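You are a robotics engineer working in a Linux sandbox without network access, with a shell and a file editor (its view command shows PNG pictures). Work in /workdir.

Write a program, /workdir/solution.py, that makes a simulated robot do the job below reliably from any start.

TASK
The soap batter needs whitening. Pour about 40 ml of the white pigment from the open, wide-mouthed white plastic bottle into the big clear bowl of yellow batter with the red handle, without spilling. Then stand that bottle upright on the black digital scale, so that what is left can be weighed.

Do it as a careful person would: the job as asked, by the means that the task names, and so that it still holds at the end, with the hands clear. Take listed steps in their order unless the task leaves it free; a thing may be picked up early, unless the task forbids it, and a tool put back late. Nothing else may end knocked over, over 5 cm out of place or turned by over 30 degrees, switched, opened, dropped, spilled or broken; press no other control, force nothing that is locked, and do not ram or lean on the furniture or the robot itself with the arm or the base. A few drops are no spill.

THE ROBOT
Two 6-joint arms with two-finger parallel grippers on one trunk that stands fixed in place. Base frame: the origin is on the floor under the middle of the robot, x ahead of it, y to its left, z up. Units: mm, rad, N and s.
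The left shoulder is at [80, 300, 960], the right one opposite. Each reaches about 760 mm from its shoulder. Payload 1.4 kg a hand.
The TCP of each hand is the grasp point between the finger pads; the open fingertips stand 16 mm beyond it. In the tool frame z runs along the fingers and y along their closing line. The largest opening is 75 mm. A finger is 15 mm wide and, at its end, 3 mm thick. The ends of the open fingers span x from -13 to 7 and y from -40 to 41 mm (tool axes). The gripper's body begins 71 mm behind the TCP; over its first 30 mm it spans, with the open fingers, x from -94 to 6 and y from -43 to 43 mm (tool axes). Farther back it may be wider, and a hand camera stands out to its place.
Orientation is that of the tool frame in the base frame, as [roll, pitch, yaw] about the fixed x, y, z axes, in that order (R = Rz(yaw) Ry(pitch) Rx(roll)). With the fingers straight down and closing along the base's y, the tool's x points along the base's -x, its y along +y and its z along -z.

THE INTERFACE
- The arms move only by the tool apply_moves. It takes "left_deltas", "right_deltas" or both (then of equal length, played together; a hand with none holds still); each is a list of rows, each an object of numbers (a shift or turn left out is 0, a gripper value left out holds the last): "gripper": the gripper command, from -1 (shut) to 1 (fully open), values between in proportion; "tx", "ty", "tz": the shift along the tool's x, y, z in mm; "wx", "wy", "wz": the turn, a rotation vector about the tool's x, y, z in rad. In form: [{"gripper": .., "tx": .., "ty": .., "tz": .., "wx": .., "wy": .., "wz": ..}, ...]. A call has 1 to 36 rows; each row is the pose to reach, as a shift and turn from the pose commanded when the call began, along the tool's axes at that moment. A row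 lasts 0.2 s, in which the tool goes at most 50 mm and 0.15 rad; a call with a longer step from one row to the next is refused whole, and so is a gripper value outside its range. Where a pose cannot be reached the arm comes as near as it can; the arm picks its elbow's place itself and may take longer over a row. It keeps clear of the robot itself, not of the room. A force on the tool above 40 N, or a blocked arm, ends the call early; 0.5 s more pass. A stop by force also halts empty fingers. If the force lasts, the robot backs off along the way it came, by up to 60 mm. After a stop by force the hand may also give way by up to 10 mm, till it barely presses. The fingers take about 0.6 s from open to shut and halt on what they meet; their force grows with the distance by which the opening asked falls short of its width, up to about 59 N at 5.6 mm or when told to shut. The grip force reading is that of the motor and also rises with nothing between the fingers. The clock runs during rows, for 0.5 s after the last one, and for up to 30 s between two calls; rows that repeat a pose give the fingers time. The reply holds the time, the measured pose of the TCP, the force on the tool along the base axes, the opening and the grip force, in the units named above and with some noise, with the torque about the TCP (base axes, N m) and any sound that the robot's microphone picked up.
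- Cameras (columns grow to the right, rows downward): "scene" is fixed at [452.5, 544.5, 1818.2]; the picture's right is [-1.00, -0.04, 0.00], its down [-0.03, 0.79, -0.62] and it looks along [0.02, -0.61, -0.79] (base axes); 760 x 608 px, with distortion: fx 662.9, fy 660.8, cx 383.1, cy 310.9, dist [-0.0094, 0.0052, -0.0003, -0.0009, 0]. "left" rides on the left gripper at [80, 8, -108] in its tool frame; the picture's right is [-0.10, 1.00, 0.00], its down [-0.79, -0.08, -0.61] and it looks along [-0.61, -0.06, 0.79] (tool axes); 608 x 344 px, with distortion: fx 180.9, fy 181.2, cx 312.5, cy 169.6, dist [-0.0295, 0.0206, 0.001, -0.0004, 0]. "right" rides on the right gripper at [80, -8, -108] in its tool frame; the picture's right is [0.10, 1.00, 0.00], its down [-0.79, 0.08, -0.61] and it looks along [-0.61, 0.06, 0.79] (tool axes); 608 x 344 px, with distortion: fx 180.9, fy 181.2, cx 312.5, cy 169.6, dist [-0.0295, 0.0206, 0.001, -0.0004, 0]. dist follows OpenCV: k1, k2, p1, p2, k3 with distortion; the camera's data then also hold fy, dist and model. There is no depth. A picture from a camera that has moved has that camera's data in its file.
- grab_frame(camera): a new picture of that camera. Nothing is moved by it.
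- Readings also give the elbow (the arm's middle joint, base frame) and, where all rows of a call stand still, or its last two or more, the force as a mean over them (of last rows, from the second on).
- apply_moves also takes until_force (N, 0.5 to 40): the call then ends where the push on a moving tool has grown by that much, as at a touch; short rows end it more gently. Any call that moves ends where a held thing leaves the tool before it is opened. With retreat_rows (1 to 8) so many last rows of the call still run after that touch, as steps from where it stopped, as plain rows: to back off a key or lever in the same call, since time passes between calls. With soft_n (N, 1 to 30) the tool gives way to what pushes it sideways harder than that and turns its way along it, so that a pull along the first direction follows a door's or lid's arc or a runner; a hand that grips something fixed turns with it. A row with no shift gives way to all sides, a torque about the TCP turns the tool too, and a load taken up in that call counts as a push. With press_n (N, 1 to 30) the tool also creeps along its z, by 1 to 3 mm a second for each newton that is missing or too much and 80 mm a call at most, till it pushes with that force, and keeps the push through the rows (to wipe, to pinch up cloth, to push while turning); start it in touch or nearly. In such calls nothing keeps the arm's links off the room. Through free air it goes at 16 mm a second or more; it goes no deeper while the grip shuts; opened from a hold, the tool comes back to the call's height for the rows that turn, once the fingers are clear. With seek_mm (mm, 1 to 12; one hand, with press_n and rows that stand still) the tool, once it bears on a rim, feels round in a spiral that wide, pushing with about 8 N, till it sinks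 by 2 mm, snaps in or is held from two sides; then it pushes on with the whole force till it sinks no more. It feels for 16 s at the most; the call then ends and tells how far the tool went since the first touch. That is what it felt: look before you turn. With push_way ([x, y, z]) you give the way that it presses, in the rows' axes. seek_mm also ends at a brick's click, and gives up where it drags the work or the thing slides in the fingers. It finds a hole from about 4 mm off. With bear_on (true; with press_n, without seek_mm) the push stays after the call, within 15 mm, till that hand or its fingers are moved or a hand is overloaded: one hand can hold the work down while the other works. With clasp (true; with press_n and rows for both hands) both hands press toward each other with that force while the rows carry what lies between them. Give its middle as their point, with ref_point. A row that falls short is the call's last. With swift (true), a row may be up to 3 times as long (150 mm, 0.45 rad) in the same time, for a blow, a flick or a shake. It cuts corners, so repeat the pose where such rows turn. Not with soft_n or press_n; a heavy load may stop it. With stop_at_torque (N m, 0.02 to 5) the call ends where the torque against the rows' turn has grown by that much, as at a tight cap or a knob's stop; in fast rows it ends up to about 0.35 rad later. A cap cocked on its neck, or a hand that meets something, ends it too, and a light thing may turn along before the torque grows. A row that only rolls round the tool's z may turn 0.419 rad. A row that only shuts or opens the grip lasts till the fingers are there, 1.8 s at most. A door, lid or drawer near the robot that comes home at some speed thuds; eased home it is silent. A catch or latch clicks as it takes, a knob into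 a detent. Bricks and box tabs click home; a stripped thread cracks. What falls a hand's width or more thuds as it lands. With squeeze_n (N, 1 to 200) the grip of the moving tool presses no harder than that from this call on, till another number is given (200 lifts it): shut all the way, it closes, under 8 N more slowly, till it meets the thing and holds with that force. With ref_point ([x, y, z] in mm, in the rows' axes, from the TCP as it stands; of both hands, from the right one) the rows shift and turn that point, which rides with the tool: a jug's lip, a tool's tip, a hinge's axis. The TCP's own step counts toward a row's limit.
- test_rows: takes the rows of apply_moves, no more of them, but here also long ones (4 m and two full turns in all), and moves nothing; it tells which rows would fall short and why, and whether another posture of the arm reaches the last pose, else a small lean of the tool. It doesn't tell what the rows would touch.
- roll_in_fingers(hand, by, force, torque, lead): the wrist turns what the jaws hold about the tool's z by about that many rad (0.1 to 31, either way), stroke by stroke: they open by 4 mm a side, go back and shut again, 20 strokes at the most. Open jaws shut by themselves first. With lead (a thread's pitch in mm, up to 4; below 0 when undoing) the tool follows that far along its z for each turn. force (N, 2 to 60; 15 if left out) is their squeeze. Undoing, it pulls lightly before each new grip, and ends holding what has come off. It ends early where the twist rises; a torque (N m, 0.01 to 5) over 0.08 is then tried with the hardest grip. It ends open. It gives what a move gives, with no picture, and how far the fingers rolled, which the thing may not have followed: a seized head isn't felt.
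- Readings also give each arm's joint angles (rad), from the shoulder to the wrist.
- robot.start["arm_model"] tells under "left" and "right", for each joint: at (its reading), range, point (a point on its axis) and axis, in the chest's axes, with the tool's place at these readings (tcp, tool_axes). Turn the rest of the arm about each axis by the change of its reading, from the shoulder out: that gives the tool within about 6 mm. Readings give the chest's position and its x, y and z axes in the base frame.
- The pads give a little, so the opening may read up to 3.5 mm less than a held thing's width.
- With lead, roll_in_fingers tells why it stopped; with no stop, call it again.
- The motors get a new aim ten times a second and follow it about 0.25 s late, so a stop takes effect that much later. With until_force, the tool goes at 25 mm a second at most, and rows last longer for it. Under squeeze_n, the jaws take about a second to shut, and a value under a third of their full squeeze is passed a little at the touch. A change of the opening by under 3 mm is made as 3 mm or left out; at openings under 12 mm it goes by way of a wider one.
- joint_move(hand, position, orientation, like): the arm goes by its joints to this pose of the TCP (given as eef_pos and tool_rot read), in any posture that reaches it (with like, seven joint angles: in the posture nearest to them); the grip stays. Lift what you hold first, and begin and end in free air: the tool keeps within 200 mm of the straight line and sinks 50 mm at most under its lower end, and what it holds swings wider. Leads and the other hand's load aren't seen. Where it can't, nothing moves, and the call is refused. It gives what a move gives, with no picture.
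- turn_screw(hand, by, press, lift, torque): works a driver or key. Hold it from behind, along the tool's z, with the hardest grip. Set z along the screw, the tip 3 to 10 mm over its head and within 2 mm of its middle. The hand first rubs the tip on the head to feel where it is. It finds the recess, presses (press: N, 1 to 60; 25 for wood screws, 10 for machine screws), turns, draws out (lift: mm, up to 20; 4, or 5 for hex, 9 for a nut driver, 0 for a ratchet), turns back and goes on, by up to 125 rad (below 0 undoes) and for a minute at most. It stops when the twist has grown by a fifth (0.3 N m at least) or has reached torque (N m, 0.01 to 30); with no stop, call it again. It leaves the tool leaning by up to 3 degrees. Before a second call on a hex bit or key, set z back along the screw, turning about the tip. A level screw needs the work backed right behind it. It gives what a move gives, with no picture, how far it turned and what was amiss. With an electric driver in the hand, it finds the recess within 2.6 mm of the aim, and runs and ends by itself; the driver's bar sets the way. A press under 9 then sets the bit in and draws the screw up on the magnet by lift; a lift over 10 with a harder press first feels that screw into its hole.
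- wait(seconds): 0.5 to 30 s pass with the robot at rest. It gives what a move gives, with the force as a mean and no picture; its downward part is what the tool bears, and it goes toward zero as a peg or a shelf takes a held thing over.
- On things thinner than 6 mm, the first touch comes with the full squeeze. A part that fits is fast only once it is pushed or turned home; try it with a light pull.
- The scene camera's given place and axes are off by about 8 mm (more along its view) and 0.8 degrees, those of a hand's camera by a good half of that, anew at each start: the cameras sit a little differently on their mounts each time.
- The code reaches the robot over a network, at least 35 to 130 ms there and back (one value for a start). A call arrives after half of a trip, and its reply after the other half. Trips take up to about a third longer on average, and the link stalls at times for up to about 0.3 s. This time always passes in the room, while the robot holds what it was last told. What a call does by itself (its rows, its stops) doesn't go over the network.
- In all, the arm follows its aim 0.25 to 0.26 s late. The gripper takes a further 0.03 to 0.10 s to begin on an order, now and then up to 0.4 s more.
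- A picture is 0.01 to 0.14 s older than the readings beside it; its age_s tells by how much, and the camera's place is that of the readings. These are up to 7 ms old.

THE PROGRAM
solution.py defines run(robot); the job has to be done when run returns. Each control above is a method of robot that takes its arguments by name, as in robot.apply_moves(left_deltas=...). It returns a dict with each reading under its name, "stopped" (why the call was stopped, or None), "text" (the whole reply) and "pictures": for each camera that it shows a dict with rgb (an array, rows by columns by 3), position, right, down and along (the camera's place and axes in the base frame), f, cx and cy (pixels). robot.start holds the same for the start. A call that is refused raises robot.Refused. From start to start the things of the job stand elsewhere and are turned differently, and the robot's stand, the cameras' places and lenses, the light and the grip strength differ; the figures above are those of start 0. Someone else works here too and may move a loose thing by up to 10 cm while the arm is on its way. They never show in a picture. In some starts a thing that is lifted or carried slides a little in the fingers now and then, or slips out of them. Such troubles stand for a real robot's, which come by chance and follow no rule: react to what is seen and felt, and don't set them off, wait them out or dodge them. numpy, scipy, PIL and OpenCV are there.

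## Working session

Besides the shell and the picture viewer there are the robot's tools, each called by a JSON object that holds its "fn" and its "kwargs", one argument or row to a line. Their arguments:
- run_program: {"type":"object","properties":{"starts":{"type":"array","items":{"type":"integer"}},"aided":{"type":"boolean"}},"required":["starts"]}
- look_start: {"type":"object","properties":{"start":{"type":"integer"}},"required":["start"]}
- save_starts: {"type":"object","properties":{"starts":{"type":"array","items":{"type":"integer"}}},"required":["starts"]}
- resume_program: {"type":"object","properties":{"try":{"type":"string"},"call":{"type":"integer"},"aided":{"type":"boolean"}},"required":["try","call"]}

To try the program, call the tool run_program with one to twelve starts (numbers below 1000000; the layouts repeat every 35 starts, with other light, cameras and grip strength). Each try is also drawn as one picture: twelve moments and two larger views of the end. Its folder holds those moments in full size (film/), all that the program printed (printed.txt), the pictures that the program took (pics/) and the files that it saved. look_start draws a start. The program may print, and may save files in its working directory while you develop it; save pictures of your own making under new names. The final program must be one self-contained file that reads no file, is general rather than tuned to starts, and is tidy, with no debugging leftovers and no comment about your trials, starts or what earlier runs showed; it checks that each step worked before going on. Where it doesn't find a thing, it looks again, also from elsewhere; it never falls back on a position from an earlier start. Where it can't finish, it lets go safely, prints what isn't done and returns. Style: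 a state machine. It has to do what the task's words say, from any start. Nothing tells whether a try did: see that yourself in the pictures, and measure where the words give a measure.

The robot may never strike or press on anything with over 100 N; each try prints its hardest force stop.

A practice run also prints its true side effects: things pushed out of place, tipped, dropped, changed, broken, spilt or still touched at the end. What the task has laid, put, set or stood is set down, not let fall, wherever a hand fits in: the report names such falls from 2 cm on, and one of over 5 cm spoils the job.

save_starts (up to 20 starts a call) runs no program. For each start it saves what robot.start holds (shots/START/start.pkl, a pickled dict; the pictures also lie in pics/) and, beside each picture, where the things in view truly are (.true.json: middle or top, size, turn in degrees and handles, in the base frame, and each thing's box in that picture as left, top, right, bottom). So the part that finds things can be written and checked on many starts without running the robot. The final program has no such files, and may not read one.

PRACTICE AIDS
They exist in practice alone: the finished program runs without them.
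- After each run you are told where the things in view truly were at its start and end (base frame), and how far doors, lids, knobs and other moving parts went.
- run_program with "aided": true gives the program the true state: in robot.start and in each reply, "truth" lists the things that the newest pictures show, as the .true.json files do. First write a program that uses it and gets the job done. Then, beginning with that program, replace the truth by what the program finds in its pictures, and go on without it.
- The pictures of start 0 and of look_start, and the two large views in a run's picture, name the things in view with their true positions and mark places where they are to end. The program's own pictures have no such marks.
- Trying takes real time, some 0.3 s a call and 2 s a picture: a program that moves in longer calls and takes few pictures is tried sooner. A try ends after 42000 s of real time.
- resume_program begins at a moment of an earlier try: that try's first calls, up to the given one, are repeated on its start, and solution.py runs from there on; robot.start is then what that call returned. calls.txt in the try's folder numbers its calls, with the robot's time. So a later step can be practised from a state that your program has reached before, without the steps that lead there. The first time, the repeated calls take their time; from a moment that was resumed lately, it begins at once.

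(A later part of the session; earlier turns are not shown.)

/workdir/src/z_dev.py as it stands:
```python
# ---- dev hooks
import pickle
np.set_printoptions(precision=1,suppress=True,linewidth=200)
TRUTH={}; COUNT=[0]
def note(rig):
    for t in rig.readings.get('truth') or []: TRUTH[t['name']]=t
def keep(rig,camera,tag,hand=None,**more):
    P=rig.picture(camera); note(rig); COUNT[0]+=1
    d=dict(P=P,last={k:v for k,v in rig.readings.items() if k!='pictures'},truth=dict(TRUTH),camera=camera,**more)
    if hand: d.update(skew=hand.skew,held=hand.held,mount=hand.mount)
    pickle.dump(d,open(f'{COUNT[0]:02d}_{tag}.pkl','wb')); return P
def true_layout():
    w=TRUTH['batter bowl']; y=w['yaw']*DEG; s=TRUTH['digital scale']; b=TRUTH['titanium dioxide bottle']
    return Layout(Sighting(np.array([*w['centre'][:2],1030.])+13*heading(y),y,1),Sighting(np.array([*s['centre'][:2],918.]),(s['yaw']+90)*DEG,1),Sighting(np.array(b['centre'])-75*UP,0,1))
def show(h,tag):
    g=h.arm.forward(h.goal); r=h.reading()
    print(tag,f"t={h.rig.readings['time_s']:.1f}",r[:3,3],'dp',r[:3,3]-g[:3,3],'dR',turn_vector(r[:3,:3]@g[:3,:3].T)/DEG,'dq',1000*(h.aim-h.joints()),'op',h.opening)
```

```bash
cd /workdir; ls; ls src dev runs; wc -l src/*.py; cat mk.sh; cat src/a_head.py src/b_arm.py
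```

```text
__pycache__
calfing.py
cam.py
crops.py
dev
dump.py
dump2.py
kin.py
lib.py
mk.sh
mont.py
pics
runs
shots
solution.py
src
start0
t1.py
t2.py
t_bot.py
t_bundle.py
t_fing.py
t_kin.py
t_plan.py
t_plan2.py
t_prof.py
t_reach.py
t_rect.py
t_scene.py
zoom.py
dev:
base.py
e1.py
e2.py
e3.py
e4.py
e5.py
e6.py
x1.py

runs:
002_start0
003_start0
004_start0
005_start0
006_start0
007_start0
008_start0
010_start1
010_start10
010_start15
010_start2
010_start3
010_start4
010_start6
010_start9

src:
a_head.py
b_arm.py
c_view.py
d_find.py
e_bottle.py
f_plan.py
g_hand.py
z_dev.py
   92 src/a_head.py
   88 src/b_arm.py
  113 src/c_view.py
   71 src/d_find.py
  105 src/e_bottle.py
  167 src/f_plan.py
  136 src/g_hand.py
   17 src/z_dev.py
  789 total
#!/bin/bash
# mk.sh            -> final program;  mk.sh dev/x.py -> with dev hooks
cd /workdir; if [ -z "$1" ]; then cat src/[a-y]*.py > solution.py; else cat src/[a-y]*.py src/z_dev.py "$@" > solution.py; fi; python3 -m py_compile solution.py
"""Pour about 40 ml of pigment into the batter bowl, then stand the bottle on the scale.

Lengths are in mm, angles in rad and volumes in ml. A pose is a 4 x 4 matrix.
"""
import itertools
from dataclasses import dataclass

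import cv2
import numpy as np
from scipy.ndimage import map_coordinates
from scipy.optimize import brentq, least_squares
from scipy.spatial.transform import Rotation

DOSE = 40.0
HANDS = ("right", "left")
UP = np.array([0.0, 0.0, 1.0])
DEG = np.pi / 180

TABLE = 900.0
SCALE_TOP = TABLE + 18
SCALE_HALF = np.array([110.0, 85.0])
PAN_AHEAD = 18.0
BOWL_TOP = TABLE + 130
BOWL_RADIUS = 118.0
BATTER_TOP = TABLE + 78
BATTER_RADIUS = 106.0
BOTTLE_HEIGHT = 150.0
BODY_RADIUS = 34.4
NECK_RADIUS = 26.6


class Trouble(Exception):
    """A step did not work out; the text says why."""


# --------------------------------------------------------------------------- geometry

def unit(v):
    return v / np.maximum(np.linalg.norm(v, axis=-1, keepdims=True), 1e-9)


def wrap(angle):
    return (angle + np.pi) % (2 * np.pi) - np.pi


def ramp(values, low, high):
    return np.clip((values - low) / (high - low), 0, 1)


def heading(angle):
    return np.stack([np.cos(angle), np.sin(angle), np.zeros_like(angle)], -1)


def bearing(v):
    return np.arctan2(v[..., 1], v[..., 0])


def turn(vector):
    vector = np.asarray(vector, float)
    return Rotation.from_rotvec(vector.reshape(-1, 3)).as_matrix().reshape(vector.shape + (3,))


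def turn_vector(matrix):
    return Rotation.from_matrix(matrix).as_rotvec()


def turn_onto(a, b):
    """The smallest turn that takes direction a to direction b."""
    axis = np.cross(a, b)
    return turn(unit(axis) * np.arctan2(np.linalg.norm(axis), a @ b))


def pose(place=(0, 0, 0), axes=np.eye(3)):
    place, axes = np.asarray(place, float), np.asarray(axes, float)
    result = np.zeros(np.broadcast_shapes(place.shape[:-1], axes.shape[:-2]) + (4, 4))
    result[..., :3, :3], result[..., :3, 3], result[..., 3, 3] = axes, place, 1
    return result


def inverse(frame):
    return np.linalg.inv(frame)


def carry(frame, points):
    """Points given in a frame (or in each of a stack of frames), in the outer coordinates."""
    return points @ np.swapaxes(frame[..., :3, :3], -1, -2) + frame[..., None, :3, 3]


def ring(radius, height, count):
    return radius * heading(np.arange(count) * 2 * np.pi / count) + height * UP


# --------------------------------------------------------------------------- arm geometry

class Kinematics:
    """A yaw joint, three parallel pitch joints and a wrist whose last two axes meet."""

    def __init__(self, model, chest):
        moving = [i for i, (low, high) in enumerate(model["range"]) if high > low]
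        at, points, axes, self.limits = (
            np.array(model[key], float)[moving] for key in ("at", "point", "axis", "range"))
        self.limits[[0, 4, 5]] -= self.limits[[0, 4, 5]].mean(1, keepdims=True)
        points += chest
        self.base = np.r_[points[0, :2], points[1, 2]]
        self.shoulder = np.linalg.norm(points[1] - self.base)
        wrist = points[5] + axes[5] * ((points[4] - points[5]) @ axes[5])
        links = np.diff([*points[1:4], wrist], axis=0)
        self.lengths = np.linalg.norm(links, axis=1)
        self.bends = wrap(np.arctan2(links @ np.cross(axes[1], UP), links[:, 2]) - np.cumsum(at[1:4]))
        self.tool = np.array(model["tool_axes"]) @ (np.array(model["tcp"]) + chest - wrist)

    def joints(self, q):
        """The places of the shoulder, the elbow, the forearm's end and the wrist."""
        angles = np.cumsum(q[..., 1:4], -1) + self.bends
        out = heading(q[..., :1])
        links = self.lengths[:, None] * (np.sin(angles)[..., None] * out + np.cos(angles)[..., None] * UP)
        return self.base + np.cumsum(np.concatenate([self.shoulder * out, links], -2), -2)

    def forward(self, q):
        x, y, z = np.eye(3)
        axes = (turn(q[..., :1] * z) @ turn(q[..., 1:4].sum(-1, keepdims=True) * y)
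                @ turn(q[..., 4:5] * x) @ turn(q[..., 5:] * z))
        return pose(self.joints(q)[..., 3, :] + axes @ self.tool, axes)

    def solve(self, target, margin=0.12):
        """The joint angles that come nearest to a pose, and by about how much (mm) they miss it."""
        axes = target[..., :3, :3]
        wrist = target[..., :3, 3] - axes @ self.tool - self.base
        yaw = bearing(wrist)
        m = turn(-yaw[..., None] * UP) @ axes
        slope = wrap(np.arctan2(m[..., 0, 2], m[..., 2, 2]) - 2) + 2
        upper, lower, last = self.lengths
        out = np.hypot(wrist[..., 0], wrist[..., 1]) - self.shoulder - last * np.sin(slope + self.bends[2])
        rise = wrist[..., 2] - last * np.cos(slope + self.bends[2])
        stretched = upper ** 2 + lower ** 2 + 2 * upper * lower * np.cos(2 * margin)
        short = np.maximum(out - np.sqrt(np.maximum(stretched - rise ** 2, 0)), 0)
        out = out - short
        elbow = np.arccos(np.clip((out ** 2 + rise ** 2 - upper ** 2 - lower ** 2) / (2 * upper * lower), -1, 1))
        first = np.arctan2(out, rise) - np.arctan2(lower * np.sin(elbow), upper + lower * np.cos(elbow))
        q2, q23 = first - self.bends[0], first + elbow - self.bends[1]
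        q = np.stack([yaw, q2, q23 - q2, slope - q23, -np.arcsin(np.clip(m[..., 1, 2], -1, 1)),
                      np.arctan2(m[..., 1, 0], m[..., 1, 1])], -1)
        allowed = np.clip(q, self.limits[:, 0] + margin, self.limits[:, 1] - margin)
        return allowed, short + 200 * np.abs(q - allowed).sum(-1)

    def strain(self, q):
        """A cost that grows toward full stretch and toward the joints' limits."""
        room = np.minimum(q - self.limits[:, 0], self.limits[:, 1] - q).min(-1)
        return ramp(-q[..., 2], -1.1, -0.5) ** 2 + ramp(-room, -0.45, -0.1) ** 2


def level_hand(yaw, pitch):
    """The tool's axes with the fingers pointing this way and dipped by pitch, camera below."""
    return turn(np.asarray(yaw)[..., None] * UP) @ turn([0, np.pi / 2 + pitch, 0])


def mirrored(rows):
    rows = np.array(rows, float)
    return np.vstack([rows, rows * ([1, -1, 1, 1][:rows.shape[1]])])


# Balls (x, y, z, radius) that cover the hand in the tool frame, and the bottle in its own.
FINGER_BALLS = mirrored([[0, 39, 12, 5], [-1, 41, -10, 7], [-20, 41, -10, 6], [-2, 52, -45, 11], [-42, 45, -30, 9],
                         [-35, 52, -47, 11], [-60, 50, -44, 11], [-86, 52, -50, 11]])
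HAND_BALLS = np.vstack([FINGER_BALLS, mirrored(
    [[-4, 34, -70, 12], [-84, 34, -70, 12], [-44, 30, -75, 15], [-44, 0, -105, 34], [-44, 0, -150, 36],
     [15, 8, -108, 7], [45, 8, -108, 7], [84, 8, -112, 15]])])
BOTTLE_BALLS = np.vstack([np.c_[ring(radius - 5, height, 8), np.full(8, 5.0)]
                          for radius, height in ((33, 5), (34, 45), (34, 85), (35, 123), (26, 146))])


def hand_balls(arm, q, held=None):
    """The middles and radii of balls that cover the forearm, the hand and the bottle in it."""
    balls = HAND_BALLS if held is None else np.vstack(
        [HAND_BALLS, np.c_[carry(held, BOTTLE_BALLS[:, :3]), BOTTLE_BALLS[:, 3]]])
    joints = arm.joints(q)
    forearm = np.stack([(joints[..., 1, :] + joints[..., 2, :]) / 2, joints[..., 2, :], joints[..., 3, :]], -2)
    return np.concatenate([carry(arm.forward(q), balls[:, :3]), forearm], -2), np.r_[balls[:, 3], 35, 42, 38]
```

```bash
cd /workdir; cat src/c_view.py src/d_find.py src/e_bottle.py
```

```text
# --------------------------------------------------------------------------- pictures

class View:
    """A picture with its camera's pose, and a mask of what the robot itself hides."""

    def __init__(self, picture, frame=None):
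        self.rgb = picture["rgb"].astype(np.float32)
        self.focal = np.array([picture["f"], picture.get("fy", picture["f"])])
        self.middle = np.array([picture["cx"], picture["cy"]])
        self.distortion = picture.get("dist", [0] * 5)
        self.frame = camera_pose(picture) if frame is None else frame
        self.clear = np.ones(self.rgb.shape[:2], np.float32)
        self.smooth = cv2.GaussianBlur(self.rgb.mean(2), (0, 0), 0.5)

    @property
    def eye(self):
        return self.frame[:3, 3]

    def project(self, points):
        local = (points - self.eye) @ self.frame[:3, :3]
        depth = np.maximum(local[..., 2], 1.0)
        x, y = np.clip(local[..., 0] / depth, -4, 4), np.clip(local[..., 1] / depth, -4, 4)
        k1, k2, p1, p2, _ = self.distortion
        r2 = x * x + y * y
        gain = 1 + k1 * r2 + k2 * r2 * r2
        bent = [x * gain + 2 * p1 * x * y + p2 * (r2 + 2 * x * x),
                y * gain + 2 * p2 * x * y + p1 * (r2 + 2 * y * y)]
        return np.stack(bent, -1) * self.focal + self.middle

    def hide(self, points, margin=3):
        """Mask out the convex hull of these points."""
        points = points[(points - self.eye) @ self.frame[:3, 2] > 5]
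        if len(points) > 2:
            hull = cv2.convexHull(np.round(self.project(points)).astype(np.int32))
            cv2.fillConvexPoly(self.clear, hull, 0)
            cv2.polylines(self.clear, [hull], True, 0, 2 * margin + 1)

    def colours(self):
        """The picture scaled so that the table and the walls are a neutral 1."""
        smooth = cv2.GaussianBlur(self.rgb, (0, 0), 1.0)
        pixels = smooth[self.clear > 0][::7]
        light = pixels.mean(1)
        return smooth / np.median(pixels[light >= np.median(light)], axis=0)

    def orientation(self, blur):
        """The way in which the picture brightens, plain and as a doubled angle, at lengths up to 1."""
        gy, gx = np.gradient(cv2.GaussianBlur(np.log(self.smooth + 10), (0, 0), 0.75))
        energy = gx * gx + gy * gy
        length = np.sqrt(energy + 4 * np.median(energy[self.clear > 0]) + 1e-6)
        x, y = gx / length * self.clear, gy / length * self.clear
        return cv2.GaussianBlur(np.stack([x, y, x * x - y * y, 2 * x * y], -1), (0, 0), blur)


def camera_pose(picture):
    axes = np.array([picture[key] for key in ("right", "down", "along")], float).T
    return pose(picture["position"], Rotation.from_matrix(axes).as_matrix())


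def sample(image, pixels):
    """The image's values at these pixels; zero outside of it."""
    flat = pixels.reshape(-1, 2).astype(np.float32)
    grid = np.resize(flat, (-(-len(flat) // 1024), 1024, 2))
    values = cv2.remap(image.astype(np.float32, copy=False), grid, None, cv2.INTER_LINEAR)
    return values.reshape(-1, *image.shape[2:])[:len(flat)].reshape(pixels.shape[:-1] + image.shape[2:])


def edge_agreement(view, field, points, tangents, sign=0):
    """For each model point, how well an edge in the picture runs along its tangent.

    With a sign, the edge should also brighten (+1) or darken (-1) to the tangent's right.
    """
    pixels = view.project(points)
    y, x = np.moveaxis(unit(view.project(points + tangents) - pixels) * [1, -1], -1, 0)
    values, share = sample(field, pixels), np.abs(sign) / 2
    return (share * sign * (values[..., 0] * x + values[..., 1] * y)
            + (1 - share) * (values[..., 2] * (x * x - y * y) + values[..., 3] * 2 * x * y))


def edge_targets(view, points, tangents, reach, sign=0):
    """The strongest edge within reach pixels across each model point: its place, normal and weight.

    The sign is that of edge_agreement.
    """
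    pixels = view.project(points)
    along = unit(view.project(points + tangents) - pixels)
    normal = np.c_[-along[:, 1], along[:, 0]]
    shifts = np.arange(-reach - 0.6, reach + 0.61, 0.1)
    spots = pixels + shifts[:, None, None] * normal + np.arange(-2, 3)[:, None, None, None] * along
    profile = map_coordinates(view.smooth, [spots[..., 1], spots[..., 0]], order=3, mode="nearest",
                              prefilter=False).mean(0)
    slope, shifts = profile[12:] - profile[:-12], shifts[6:-6]
    slope = np.where(sign == 0, np.abs(slope), slope * sign)
    peak = (slope * (1 - 0.5 * (shifts[:, None] / reach) ** 2)).argmax(0)
    peak = np.where(np.abs(np.arange(len(shifts))[:, None] - peak) <= 4, slope, -np.inf).argmax(0)
    targets = pixels + shifts[peak, None] * normal
    inside = (peak > 0) & (peak < len(shifts) - 1)
    return targets, normal, ramp(slope.max(0), 0.5, 4) * inside * (sample(view.clear, targets) > 0.99)


def snap_to_edges(view, model, start, spread, reaches, sign=0, prior=None):
    """The parameters with which model(parameters) = (points, tangents) lies on the picture's edges."""
    found, prior = np.array(start, float), np.zeros(len(start)) if prior is None else prior
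    for reach in reaches:
        targets, normal, weight = edge_targets(view, *model(found), reach, sign)

        def misfit(parameters):
            across = ((view.project(model(parameters)[0]) - targets) * normal).sum(1) / (0.12 * reach)
            return np.r_[weight * np.sign(across) * np.sqrt(np.log1p(across ** 2)), (parameters - prior) / spread / 2]

        found = least_squares(misfit, found, x_scale=spread, max_nfev=12).x
    return found


# --------------------------------------------------------------------------- bowl and scale

CELL = 4.0
PLAN = np.stack(np.meshgrid(np.arange(200, 1100, CELL), np.arange(-800, 750, CELL), indexing="ij"), -1)
STENCIL = np.stack(np.meshgrid(*[np.arange(-42, 43) * CELL] * 2, indexing="ij"), -1)
WORK_AREA = (PLAN[..., 0] > 340) & (PLAN[..., 0] < 900) & (np.abs(PLAN[..., 1]) < 600)


@dataclass
class Sighting:
    place: np.ndarray
    yaw: float
    score: float


def from_above(view, image, height):
    """The image laid onto the level plane at this height."""
    points = np.concatenate([PLAN, np.full(PLAN.shape[:2] + (1,), height)], -1)
    return sample(image * view.clear, view.project(points))


def coverage(plan, shape):
    """For each place on the plan, its mean over the shape laid there."""
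    return cv2.filter2D(plan, -1, shape.astype(np.float32) / shape.sum(), borderType=cv2.BORDER_CONSTANT)


def best_placement(rate, yaws, height):
    """The place and yaw where rate(x, y) of the turned stencil is highest."""
    best = Sighting(np.zeros(3), 0.0, -np.inf)
    for yaw in yaws:
        x, y = np.moveaxis(STENCIL @ turn(yaw * UP)[:2, :2], -1, 0)
        scores = np.where(WORK_AREA, rate(x, y), -np.inf)
        cell = np.unravel_index(scores.argmax(), scores.shape)
        if scores[cell] > best.score:
            best = Sighting(np.r_[PLAN[cell], height], yaw, float(scores[cell]))
    return best


def find_bowl(view):
    """The middle of the rim and the way to the spout: a yellow disc with a red band beside it."""
    r, g, b = np.moveaxis(view.colours() + 0.05, -1, 0)
    yellow = ramp((np.minimum(r, g) - b - 0.7 * np.abs(r - g)) / r, 0.03, 0.22)
    red = ramp((r - g - np.abs(g - b)) / r, 0.04, 0.2)
    batter, handle = from_above(view, yellow, BATTER_TOP), from_above(view, red, BOWL_TOP)
    radius = np.linalg.norm(STENCIL, axis=-1)
    disc = coverage(batter, radius < BATTER_RADIUS) - coverage(batter, abs(radius - BATTER_RADIUS - 14) < 12)

    def rate(x, y):
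        band = (x < 0) & (radius > BOWL_RADIUS - 2) & (radius < 153) & (abs(y) < 77)
        around = (x < 0) & (radius > BOWL_RADIUS - 2) & (radius < 167) & (abs(y) < 93) & ~band
        return (disc + coverage(handle, band) - coverage(handle, around)) / 2

    return best_placement(rate, np.arange(0, 360, 6) * DEG, BOWL_TOP)


def find_scale(view):
    """The middle of the scale and the way from its display: a dark slab with a green window."""
    r, g, b = np.moveaxis(view.colours() + 0.05, -1, 0)
    dark = from_above(view, ramp(-g, -0.65, -0.4), SCALE_TOP)
    green = from_above(view, ramp((g - np.maximum(r, b)) / g, 0.01, 0.06) * ramp(g, 0.4, 0.6), SCALE_TOP)

    def rate(x, y):
        inset = np.minimum(SCALE_HALF[0] - abs(x), SCALE_HALF[1] - abs(y))
        window = (abs(x + 86) < 12) & (abs(y) < 30)
        slab = coverage(dark, (inset > 0) & ~window) + coverage(dark, (inset > 0) & (inset < 12))
        surround = coverage(dark, (inset < -6) & (inset > -30))
        return (slab - 2 * surround + 2 * coverage(green, window)) / 4

    return best_placement(rate, np.arange(0, 360, 5) * DEG, SCALE_TOP)


# --------------------------------------------------------------------------- fingers and bottle

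def shifted(parameters):
    """A pose from a shift and a turn vector, side by side."""
    return pose(parameters[..., :3], turn(parameters[..., 3:]))


def finger_edges(name):
    """Points on the open fingers' outline in the tool frame, their tangents and the way out."""
    side = 1 if name == "left" else -1
    edges = [([6.8, side * 8, -64.4], [6.8, side * 20, -64.4], UP, 6)]
    for s in (1, -1):
        outer = [[6, s * 40.4, 13], [6, s * 44.9, -12], [6, s * 57.3, -42]]
        inner = [[-10.9, s * 37.5, 10], [-23.1, s * 37.5, -6], [-31.7, s * 37.5, -20]]
        edges += [(*outer[:2], [0, s, 0], 8), (*outer[1:], [0, s, 0], 8), (*inner[:2], [0, -s, 0], 6),
                  (*inner[1:], [0, -s, 0], 5), ([6, s * 38.3, 14.5], [6, s * 39.3, 14.5], UP, 2)]
    rows = [(np.add(a, np.subtract(b, a) * (k + 0.5) / count), unit(np.subtract(b, a)), out)
            for a, b, out, count in edges for k in range(count)]
    return np.moveaxis(np.array(rows, float), 1, 0)


def camera_mount(picture, tool, name):
    """The hand camera's true pose in the tool frame, from where its picture shows the open fingers."""
    view = View(picture, inverse(tool) @ camera_pose(picture))
    points, tangents, outward = finger_edges(name)
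    pixels = view.project(points)
    along = view.project(points + tangents) - pixels
    normal = unit(np.c_[-along[:, 1], along[:, 0]])
    sign = np.sign(((view.project(points + outward) - pixels) * normal).sum(1))
    shifts = np.array(list(itertools.product(np.arange(-15, 15.1, 1.5), repeat=3)))
    tried, grey, out = view.project(points + shifts[:, None]), np.log(view.smooth + 10), 2 * sign[:, None] * normal
    contrast = np.clip(sample(grey, tried + out) - sample(grey, tried - out), -0.6, 0.6).mean(1)
    about = pose(view.eye)

    def moved(parameters):
        return about @ shifted(parameters) @ inverse(about)

    found = snap_to_edges(view, lambda p: (carry(moved(p), points), tangents),
                          np.r_[shifts[contrast.argmax()], 0, 0, 0], np.repeat([5, 0.01], 3), (4, 3, 2), sign)
    return inverse(moved(found)) @ view.frame, contrast.max()


# The bottle's outline (radius, height, slope) and its round edges (radius, height, half arc, sign).
BOTTLE_OUTLINE = np.array([(BODY_RADIUS, height, 0) for height in np.linspace(10, 112, 16)]
                          + [(34.3, 124, 0), (33.5, 128, 0.4), (31.5, 131.5, 0.7)]
                          + [(NECK_RADIUS, height, 0) for height in (139, 143, 147)])
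BOTTLE_HOOPS = np.array([(32.0, 2.0, 65, -1), (32.5, 119.0, 65, 1), (NECK_RADIUS, 150.0, 70, 0)])
HOOP_SPREAD = np.linspace(-1, 1, 12)
BOTTLE_SIGNS = np.r_[np.zeros(2 * len(BOTTLE_OUTLINE)), np.repeat(BOTTLE_HOOPS[:, 3], len(HOOP_SPREAD))]


def bottle_edges(frame, eye):
    """Points and tangents of the edges that a bottle in this pose (or each of these) shows."""
    eye = carry(inverse(frame), eye[None])
    radius, height, slope = np.tile(BOTTLE_OUTLINE, (2, 1)).T
    grazing = (radius - (eye[..., 2] - height) * np.tan(slope)) / np.hypot(eye[..., 0], eye[..., 1])
    out = heading(bearing(eye) + np.repeat([1, -1], len(BOTTLE_OUTLINE)) * np.arccos(np.clip(grazing, -1, 1)))
    outline = radius[:, None] * out + height[:, None] * UP
    along = unit(np.cross(out + np.tan(slope)[:, None] * UP, eye - outline))
    around = bearing(eye) + np.outer(BOTTLE_HOOPS[:, 2], HOOP_SPREAD).ravel() * DEG
    radius, height = np.repeat(BOTTLE_HOOPS[:, :2], len(HOOP_SPREAD), 0).T[..., None]
    points = np.concatenate([outline, radius * heading(around) + height * UP], -2)
    tangents = np.concatenate([along, heading(around + np.pi / 2)], -2)
    return carry(frame, points), tangents @ frame[..., :3, :3].swapaxes(-1, -2)


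def fit_bottle(view, guess, spread, tries=4000):
    """The bottle's pose near a guess, and how well the picture bears it out (0 to 1).

    The spread is how far the guess may be off: away from the camera, sideways, upward, in
    lean to the side and in lean away.
    """
    facing = bearing(carry(inverse(guess), view.eye[None]))[0]
    middle = pose(75 * UP, turn((facing + np.pi) * UP))

    def placed(p):
        return guess @ middle @ shifted(np.concatenate([p, 0 * p[..., :1]], -1)) @ inverse(middle)

    def agreement(p, blur):
        edges = bottle_edges(placed(p), view.eye)
        return edge_agreement(view, view.orientation(blur), *edges, BOTTLE_SIGNS).mean(-1)

    rng, spread = np.random.default_rng(0), np.array(spread, float)
    pixel = np.linalg.norm((guess @ middle)[:3, 3] - view.eye) / view.focal[0]
    step = np.minimum(pixel * np.array([3.5, 1, 1, 0.017, 0.035]), spread / 3)
    cloud = rng.normal(size=(tries, 5)) * spread
    for blur in (3.0, 2.2, 1.6, 1.2, 0.8, 0.5):
        best = cloud[np.argsort(0.008 * ((cloud / spread) ** 2).sum(1) - agreement(cloud, blur))[:int(60 * blur)]]
        cloud = np.vstack([best, np.repeat(best, 8, 0) + rng.normal(size=(8 * len(best), 5)) * step * 0.7 * blur])
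    found = snap_to_edges(view, lambda p: bottle_edges(placed(p), view.eye), best[0], spread, (3, 2, 2), BOTTLE_SIGNS)
    return placed(found), float(agreement(found, 0.5))


def hide_hand(view, tool, name, fingers=True):
    """Mask out a hand's body and its open fingers in its own camera's picture."""
    side = 1 if name == "left" else -1
    boxes = [((-90, 7), (-43, 43), (-100, -71)), ((-20, 7), (-2 * side, 45 * side), (-75, -63))]
    parts = [np.array(list(itertools.product(*box)), float) for box in boxes]
    for s in (1, -1) if fingers else ():
        parts.append([1, s, 1] * np.array([[6, 37.5, 16], [-7, 37.5, 16], [6, 41, 16], [6, 37.5, -56], [6, 63, -56],
                                           [-32, 37.5, -20], [-95, 37.5, -56], [6, 58, -42]]))
    for part in parts:
        view.hide(carry(tool, part), margin=2)
```

```bash
cd /workdir; cat src/f_plan.py src/g_hand.py src/z_dev.py; cat lib.py; cat dev/x1.py
```

```text
# --------------------------------------------------------------------------- planning

GRIPS = ((20 * DEG, 86.0), (25 * DEG, 86.0), (30 * DEG, 88.0), (15 * DEG, 90.0), (15 * DEG, 99.0), (20 * DEG, 96.0))
GRIP_DEPTH = 2.0
STANDOFF = 110.0
CRUISE = BOWL_TOP + 35
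GAUGE_TILT = 45 * DEG
STEEPEST = 86 * DEG
HANDOVER_COST = 4.0


def bottle_in_tool(pitch, height):
    """The bottle's pose in the tool frame; its origin is its foot, its x the way the hand points."""
    return inverse(pose([GRIP_DEPTH, 0, height], level_hand(0.0, pitch)))


def beside(sighting, points):
    """The points' x and y in a thing's own axes."""
    return np.moveaxis((points - sighting.place)[..., :2] @ turn(sighting.yaw * UP)[:2, :2], -1, 0)


def outside(*gaps):
    """The distance to a box or a drum from the gaps along its axes; below zero inside."""
    return np.linalg.norm(np.maximum(gaps, 0), axis=0) + np.minimum(np.max(gaps, axis=0), 0)


@dataclass
class Layout:
    """Where the things stand; the bottle is None while it is in a hand."""
    bowl: Sighting = None
    scale: Sighting = None
    bottle: Sighting = None

    def to_bowl(self, points):
        x, y = beside(self.bowl, points)
        side = np.abs(np.arctan2(y, x)) / DEG
        height = points[..., 2] - TABLE
        wall = np.interp(height, [0, 35, 75, 130], [60, 100, 110, BOWL_RADIUS])
        spout_or_handle = np.interp(side, [10, 20, 122, 148], [16, 0, 0, 36]) * ramp(height, 80, 112)
        return outside(np.hypot(x, y) - wall - spout_or_handle, points[..., 2] - BOWL_TOP)

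    def to_scale(self, points):
        x, y = beside(self.scale, points)
        return outside(abs(x) - SCALE_HALF[0], abs(y) - SCALE_HALF[1], points[..., 2] - SCALE_TOP - 3)

    def room(self, arm, q, held=None):
        """The least gap between the arm (with what it holds) and the things, in each posture."""
        middles, radii = hand_balls(arm, q, held)
        below = np.minimum(self.to_scale(middles), middles[..., 2] - TABLE) - 4
        if held is not None:
            below[..., len(HAND_BALLS):len(HAND_BALLS) + len(BOTTLE_BALLS)] = np.inf
        return (np.minimum(self.to_bowl(middles), below) - radii).min(-1)

    def pan(self):
        return self.scale.place + PAN_AHEAD * heading(self.scale.yaw)


def crowding(room):
    return np.where(room < 0, np.inf, 6 * ramp(-room, -32, 0) ** 2)


def backed_off(tool, distance):
    return tool @ pose(-np.asarray(distance, float)[..., None] * UP)


def stand_costs(arm, layout, places, held):
    """For each place, the best yaw at which to take or set down the bottle there, and its cost."""
    swing = np.arange(-70, 71, 5) * DEG
    yaws = bearing(places - arm.base)[:, None] + swing
    tools = pose(places[:, None], turn(yaws[..., None] * UP)) @ inverse(held)
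    q, miss = arm.solve(backed_off(tools[:, :, None], [-6, 30, 60, STANDOFF]))
    lifted = tools[:, :, None] + pose(np.array([40, 80, 120, 160])[:, None] * UP) - np.eye(4)
    room = np.minimum(layout.room(arm, q).min(-1), layout.room(arm, arm.solve(lifted)[0], held).min(-1))
    costs = np.where(miss.max(-1) > 0.1, np.inf, crowding(room) + arm.strain(q).max(-1) + 0.4 * swing ** 2)
    best = costs.argmin(1)
    return yaws[np.arange(len(places)), best], costs.min(1)


@dataclass
class Stand:
    place: np.ndarray
    yaw: float
    cost: float


def plan_on_scale(arm, layout, held):
    """As near the middle of the pan as the arm reaches with ease."""
    shifts = np.array([0.0, 10, 20, 30])
    toward = unit((arm.base - layout.pan()) * [1, 1, 0])
    places = layout.pan() + shifts[:, None] * toward
    yaws, costs = stand_costs(arm, layout, places, held)
    costs = costs + (shifts / 22) ** 2
    return Stand(places[costs.argmin()], yaws[costs.argmin()], costs.min())


def plan_handover(giver, taker, layout, held, origin):
    """A free spot between the things on the table, where the other hand can take the bottle."""
    corners = layout.scale.place + np.array(
        [[x, y, 0] for x in (-1, 1) for y in (-1, 1)]) * [*SCALE_HALF, 0] @ turn(layout.scale.yaw * UP).T
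    known = np.vstack([corners, layout.bowl.place + ring(70, 0, 8), origin + ring(BODY_RADIUS, 0, 8)])
    hull = cv2.convexHull(known[:, :2].astype(np.float32))
    places = np.c_[PLAN[::5, ::5].reshape(-1, 2), np.full(PLAN[::5, ::5, 0].size, TABLE)]
    places = places[[cv2.pointPolygonTest(hull, place[:2].tolist(), True) > 0 for place in places]]
    places = places[(layout.to_scale(places) > BODY_RADIUS + 22) & (layout.to_bowl(places + 120 * UP) > 60)]
    if not len(places):
        return Stand(origin, 0.0, np.inf)
    yaws, costs = stand_costs(giver, layout, places, held)
    costs += np.min([stand_costs(taker, layout, places, bottle_in_tool(*grip))[1] for grip in GRIPS[:2]], 0)
    return Stand(places[costs.argmin()], yaws[costs.argmin()], costs.min())


@dataclass
class Pour:
    """Where the lip stays, the way the bottle leans, and which side of it goes down."""
    lip: np.ndarray
    way: float
    side: float
    cost: float = 0.0

    def bottle(self, tilt, held):
        """The bottle's pose at this tilt, as low as it may be with all parts clear of the rim."""
        way, side, tilt = np.broadcast_arrays(self.way, self.side, tilt)
        axes = turn(tilt[..., None] * heading(way + np.pi / 2)) @ turn((way - side)[..., None] * UP)
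        lip = NECK_RADIUS * heading(side) + BOTTLE_HEIGHT * UP
        frame = pose(self.lip - (axes @ lip[..., None])[..., 0], axes)
        balls = np.vstack([BOTTLE_BALLS, np.c_[carry(inverse(held), HAND_BALLS[:, :3]), HAND_BALLS[:, 3]]])
        frame[..., 2, 3] += BOWL_TOP + 22 - (carry(frame, balls[:, :3])[..., 2] - balls[:, 3]).min(-1)
        return frame


def plan_pour(arm, layout, held):
    """The pour that is in easy reach, lands mid-bowl and keeps the stream off the fingers."""
    offsets = np.vstack([np.zeros((1, 3)), ring(25, 0, 8), ring(48, 0, 12)])
    sides = np.array([-75, -65, -55, -45, 45, 55, 65, 75]) * DEG
    swings = np.arange(-45, 46, 15) * DEG
    index, side, swing = (a.ravel() for a in np.meshgrid(np.arange(len(offsets)), sides, swings))
    way = bearing(layout.bowl.place - arm.base) + swing + side
    lips = layout.bowl.place + offsets[index] - 12 * heading(way)
    tilts = np.array([GAUGE_TILT, 65 * DEG, STEEPEST])
    bottles = Pour(lips[:, None], way[:, None], side[:, None]).bottle(tilts, held)
    tools = bottles @ inverse(held)
    q, miss = arm.solve(tools)
    spout = carry(bottles[:, 1:], (NECK_RADIUS * heading(side) + BOTTLE_HEIGHT * UP)[:, None, None])
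    stream = spout - np.arange(0, 80, 8)[:, None] * UP
    fingers = carry(tools[:, 1:], FINGER_BALLS[:, :3])
    wet = (np.linalg.norm(stream[..., None, :] - fingers[..., None, :, :], axis=-1) - FINGER_BALLS[:, 3]).min((1, 2, 3))
    costs = (arm.strain(q).max(-1) + (np.linalg.norm(offsets[index], axis=1) / 48) ** 2 + 0.4 * swing ** 2
             + 2 * ramp(-wet, -22, -8) ** 2 + 0.3 * (abs(side) - 65 * DEG) ** 2)
    costs[(miss.max(-1) > 0.1) | (wet < 8)] = np.inf
    best = costs.argmin()
    return Pour(lips[best], way[best], side[best], costs[best])


def plan_pick(arms, layout, poured):
    """The hand, grip and yaw with which the rest of the job goes best, or None."""
    options = []
    for (name, arm), grip in itertools.product(arms.items(), GRIPS):
        held = bottle_in_tool(*grip)
        yaws, costs = stand_costs(arm, layout, layout.bottle.place[None], held)
        if np.isfinite(costs[0]):
            rest = min(plan_on_scale(arm, layout, held).cost, HANDOVER_COST)
            if not poured:
                rest = min(rest + plan_pour(arm, layout, held).cost, HANDOVER_COST + 2)
            options.append((costs[0] + rest + 3 * (grip[0] - 22 * DEG) ** 2 + (grip[1] - 86) / 40, name, held, yaws[0]))
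    return min(options, key=lambda option: option[0])[1:] if options else None


# --------------------------------------------------------------------------- moving

STIFFNESS = np.array([80, 80, 80, 10, 10, 10.0])
BOTTLE_WEIGHT = 3.1
MOST_ROWS = 36


class Rig:
    """The robot and its latest readings."""

    def __init__(self, robot):
        self.robot = robot
        self.readings = dict(robot.start)

    def call(self, control, **arguments):
        reply = getattr(self.robot, control)(**arguments)
        self.readings.update(reply)
        return reply

    def picture(self, camera):
        return self.call("grab_frame", camera=camera)["pictures"][camera]


class Hand:
    """One arm. It is steered by joint angles, with the sag under its load allowed for."""

    def __init__(self, rig, name):
        self.rig, self.name = rig, name
        self.arm = Kinematics(rig.readings["arm_model"][name], np.array(rig.readings["chest position"]))
        self.goal = self.aim = self.joints()
        self.trim = np.zeros(6)
        self.skew = np.eye(3)
        self.mount = None
        self.held = None
        self.load = 0.0

    @property
    def opening(self):
        return self.rig.readings[self.name + "_opening"]

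    def reading(self):
        axes = Rotation.from_euler("xyz", self.rig.readings[self.name + "_tool_rot"]).as_matrix()
        return pose(self.rig.readings[self.name + "_eef_pos"], axes)

    def joints(self):
        return self.arm.solve(self.reading(), margin=0)[0]

    def straightened(self, frame):
        """A pose as the motors read it, turned to how the hand truly lies."""
        return pose(frame[..., :3, 3], self.skew @ frame[..., :3, :3])

    def tool(self):
        return self.straightened(self.reading())

    def wanted(self):
        return self.straightened(self.arm.forward(self.goal))

    def solve(self, target):
        return self.arm.solve(pose(target[..., :3, 3], self.skew.T @ target[..., :3, :3]), margin=0.08)[0]

    def sag(self, q):
        if self.held is None:
            return 0
        weight = carry(self.held, np.array([[0, 0, 45.0]]))
        nudged = carry(self.arm.forward(q[:, None] + 1e-4 * np.eye(6)), weight)[..., 0, 2]
        levers = (nudged - carry(self.arm.forward(q), weight)[..., 2]) / 1e-4
        return levers / 1000 * self.load / STIFFNESS

    def play(self, goals, **gripper):
        """Run one call's rows. Any stop leaves the arm commanded to where it is."""
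        aims = goals + self.sag(goals) + self.trim
        steps = inverse(self.arm.forward(self.aim)) @ self.arm.forward(aims)
        values = np.c_[steps[:, :3, 3], turn_vector(steps[:, :3, :3])].tolist()
        rows = [dict(zip(("tx", "ty", "tz", "wx", "wy", "wz"), row), **gripper) for row in values]
        reply = self.rig.call("apply_moves", **{self.name + "_deltas": rows})
        self.goal, self.aim = goals[-1], aims[-1]
        if reply["stopped"]:
            self.aim = self.joints()
            self.goal = self.aim - (self.sag(self.aim[None]) + self.trim[None])[0]
            raise Trouble(f"the {self.name} hand was stopped: {reply['stopped']}")

    def follow(self, path, speed=150.0, spin=0.5):
        """Ease along a path of joint angles at no more than speed (mm/s) and spin (rad/s)."""
        path = np.vstack([self.goal, path])
        frames = self.arm.forward(path)
        steps = inverse(frames[:-1]) @ frames[1:]
        times = np.max([np.linalg.norm(steps[:, :3, 3], axis=1) / speed,
                        np.linalg.norm(turn_vector(steps[:, :3, :3]), axis=1) / spin,
                        np.abs(np.diff(path, axis=0)).max(1) / (2 * spin)], 0)
        clock = np.r_[0, np.cumsum(times + 1e-9)]
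        calls = int(clock[-1] / 0.2 // (MOST_ROWS - 6)) + 1
        share = clock[-1] / calls
        count = int(share / 0.2) + 1
        ease = np.hanning(min(count, 5) + 2)[1:-1]
        for call in range(calls):
            moments = share * (call + np.arange(1, count + 1) / count)
            rows = np.stack([np.interp(moments, clock, column) for column in path.T], 1)
            moves = np.diff(np.vstack([self.goal, rows]), axis=0)
            eased = np.stack([np.convolve(column, ease / ease.sum()) for column in moves.T], 1)
            self.play(self.goal + np.cumsum(eased, 0))

    def line(self, start, end, count=12):
        shares = np.linspace(0, 1, count + 1)[1:, None]
        turns = turn(shares * turn_vector(end[:3, :3] @ start[:3, :3].T))
        return self.solve(pose(start[:3, 3] + shares * (end - start)[:3, 3], turns @ start[:3, :3]))

    def slide(self, target, speed=100.0, spin=0.3):
        self.follow(self.line(self.wanted(), target), speed, spin)

    def raised(self, frame):
        """The pose lifted until the hand and its load are above everything on the table."""
        middles, radii = hand_balls(self.arm, self.solve(frame), self.held)
        floor = CRUISE if self.held is not None else TABLE + BOTTLE_HEIGHT + 30
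        offset = frame[2, 3] - self.arm.forward(self.solve(frame))[2, 3]
        return frame + pose(max(0, floor - (middles[:, 2] - radii).min() - offset) * UP) - np.eye(4)

    def travel(self, target, speed=170.0):
        """Up, across and down to the target."""
        here, above = self.wanted(), self.raised(target)
        up = self.line(here, self.raised(here))
        across = np.linspace(up[-1], self.solve(above), 16)[1:]
        self.follow(np.vstack([up, across, self.line(above, target)]), speed)

    def settle(self, tolerance=4.0):
        """Make up for what the soft joints leave the hand short of its goal."""
        for _ in range(2):
            gap = inverse(self.reading()) @ self.arm.forward(self.goal)
            if max(np.linalg.norm(gap[:3, 3]), 200 * np.linalg.norm(turn_vector(gap[:3, :3]))) < tolerance:
                return
            self.trim = np.clip(self.trim + 0.8 * (self.goal - self.joints()), -0.08, 0.08)
            self.play(np.tile(self.goal, (2, 1)))

    def grip(self, command):
        self.play(np.tile(self.goal, (5, 1)), gripper=command)


# ---- dev hooks
import pickle
np.set_printoptions(precision=1,suppress=True,linewidth=200)
TRUTH={}; COUNT=[0]
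def note(rig):
    for t in rig.readings.get('truth') or []: TRUTH[t['name']]=t
def keep(rig,camera,tag,hand=None,**more):
    P=rig.picture(camera); note(rig); COUNT[0]+=1
    d=dict(P=P,last={k:v for k,v in rig.readings.items() if k!='pictures'},truth=dict(TRUTH),camera=camera,**more)
    if hand: d.update(skew=hand.skew,held=hand.held,mount=hand.mount)
    pickle.dump(d,open(f'{COUNT[0]:02d}_{tag}.pkl','wb')); return P
def true_layout():
    w=TRUTH['batter bowl']; y=w['yaw']*DEG; s=TRUTH['digital scale']; b=TRUTH['titanium dioxide bottle']
    return Layout(Sighting(np.array([*w['centre'][:2],1030.])+13*heading(y),y,1),Sighting(np.array([*s['centre'][:2],918.]),(s['yaw']+90)*DEG,1),Sighting(np.array(b['centre'])-75*UP,0,1))
def show(h,tag):
    g=h.arm.forward(h.goal); r=h.reading()
    print(tag,f"t={h.rig.readings['time_s']:.1f}",r[:3,3],'dp',r[:3,3]-g[:3,3],'dR',turn_vector(r[:3,:3]@g[:3,:3].T)/DEG,'dq',1000*(h.aim-h.joints()),'op',h.opening)
import glob,pickle,json,sys,time
for f in sorted(glob.glob('/workdir/src/[a-x]*.py')): exec(compile(open(f).read(),f,'exec'))
np.set_printoptions(precision=2,suppress=True,linewidth=220)
def load(f): return pickle.load(open(f,'rb'))
def truth_of(things):
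    t={x['name']:x for x in things}; o={}
    if 'batter bowl' in t:
        w=t['batter bowl']; y=w['yaw']*DEG; o['bowl']=(np.array([*w['centre'][:2],1030.])+13*heading(y),y)
    if 'digital scale' in t:
        w=t['digital scale']; o['scale']=(np.array([*w['centre'][:2],918.]),(w['yaw']+90)*DEG)
    if 'titanium dioxide bottle' in t:
        w=t['titanium dioxide bottle']; o['bottle']=(np.array(w['centre'])-75*UP,w['tilt'])
    return o
def shots():
    for d in sorted(glob.glob('/workdir/shots/*'),key=lambda s:int(s.split('/')[-1])):
        yield int(d.split('/')[-1]),load(d+'/start.pkl'),truth_of(json.load(open(d+'/pics/000_scene.true.json'))['things'])
def wrap(a): return (a+np.pi)%(2*np.pi)-np.pi
def draw(im,U,k,col=(0,0,255),r=1):
    for u in U.reshape(-1,2): cv2.circle(im,tuple(np.round(((u+.5)*k-.5)*8).astype(int)),int(8*r),col,-1,cv2.LINE_AA,3)
def grid(ims,cols,out='/workdir/pics/m.png'):
    H=max(i.shape[0] for i in ims);W=max(i.shape[1] for i in ims)
    ims=[cv2.copyMakeBorder(i,0,H-i.shape[0],0,W-i.shape[1],0) for i in ims]
    while len(ims)%cols: ims.append(ims[0]*0)
    cv2.imwrite(out,np.vstack([np.hstack(ims[i:i+cols]) for i in range(0,len(ims),cols)]))
def run(robot):
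    rig=Rig(robot); note(rig); L=true_layout(); hands={n:Hand(rig,n) for n in HANDS}
    n,held,yaw=plan_pick({n:h.arm for n,h in hands.items()},L,False); h=hands[n]
    G=pose(L.bottle.place,turn(yaw*UP))@inverse(held)
    h.travel(backed_off(G,150)@pose(axes=turn([0,0.2,0]))); keep(rig,n,'far',h)
    for d in (110,75,45):
        h.slide(backed_off(G,d)); keep(rig,n,f'd{d}',h)
    show(h,'near')
    h.slide(backed_off(G,110))
    S=plan_on_scale(h.arm,L,held); h.travel(pose(S.place+60*UP,turn(S.yaw*UP))@inverse(held)@pose([0,0,-60],turn([0,0.3,0]))); keep(rig,n,'scale',h)
    P=plan_pour(h.arm,L,held)
    h.travel(pose(40*UP)@P.bottle(45*DEG,held)@inverse(held)); keep(rig,n,'p45',h)
    h.slide(pose(40*UP)@P.bottle(75*DEG,held)@inverse(held)); keep(rig,n,'p75',h); keep(rig,'scene','s75',h)
```

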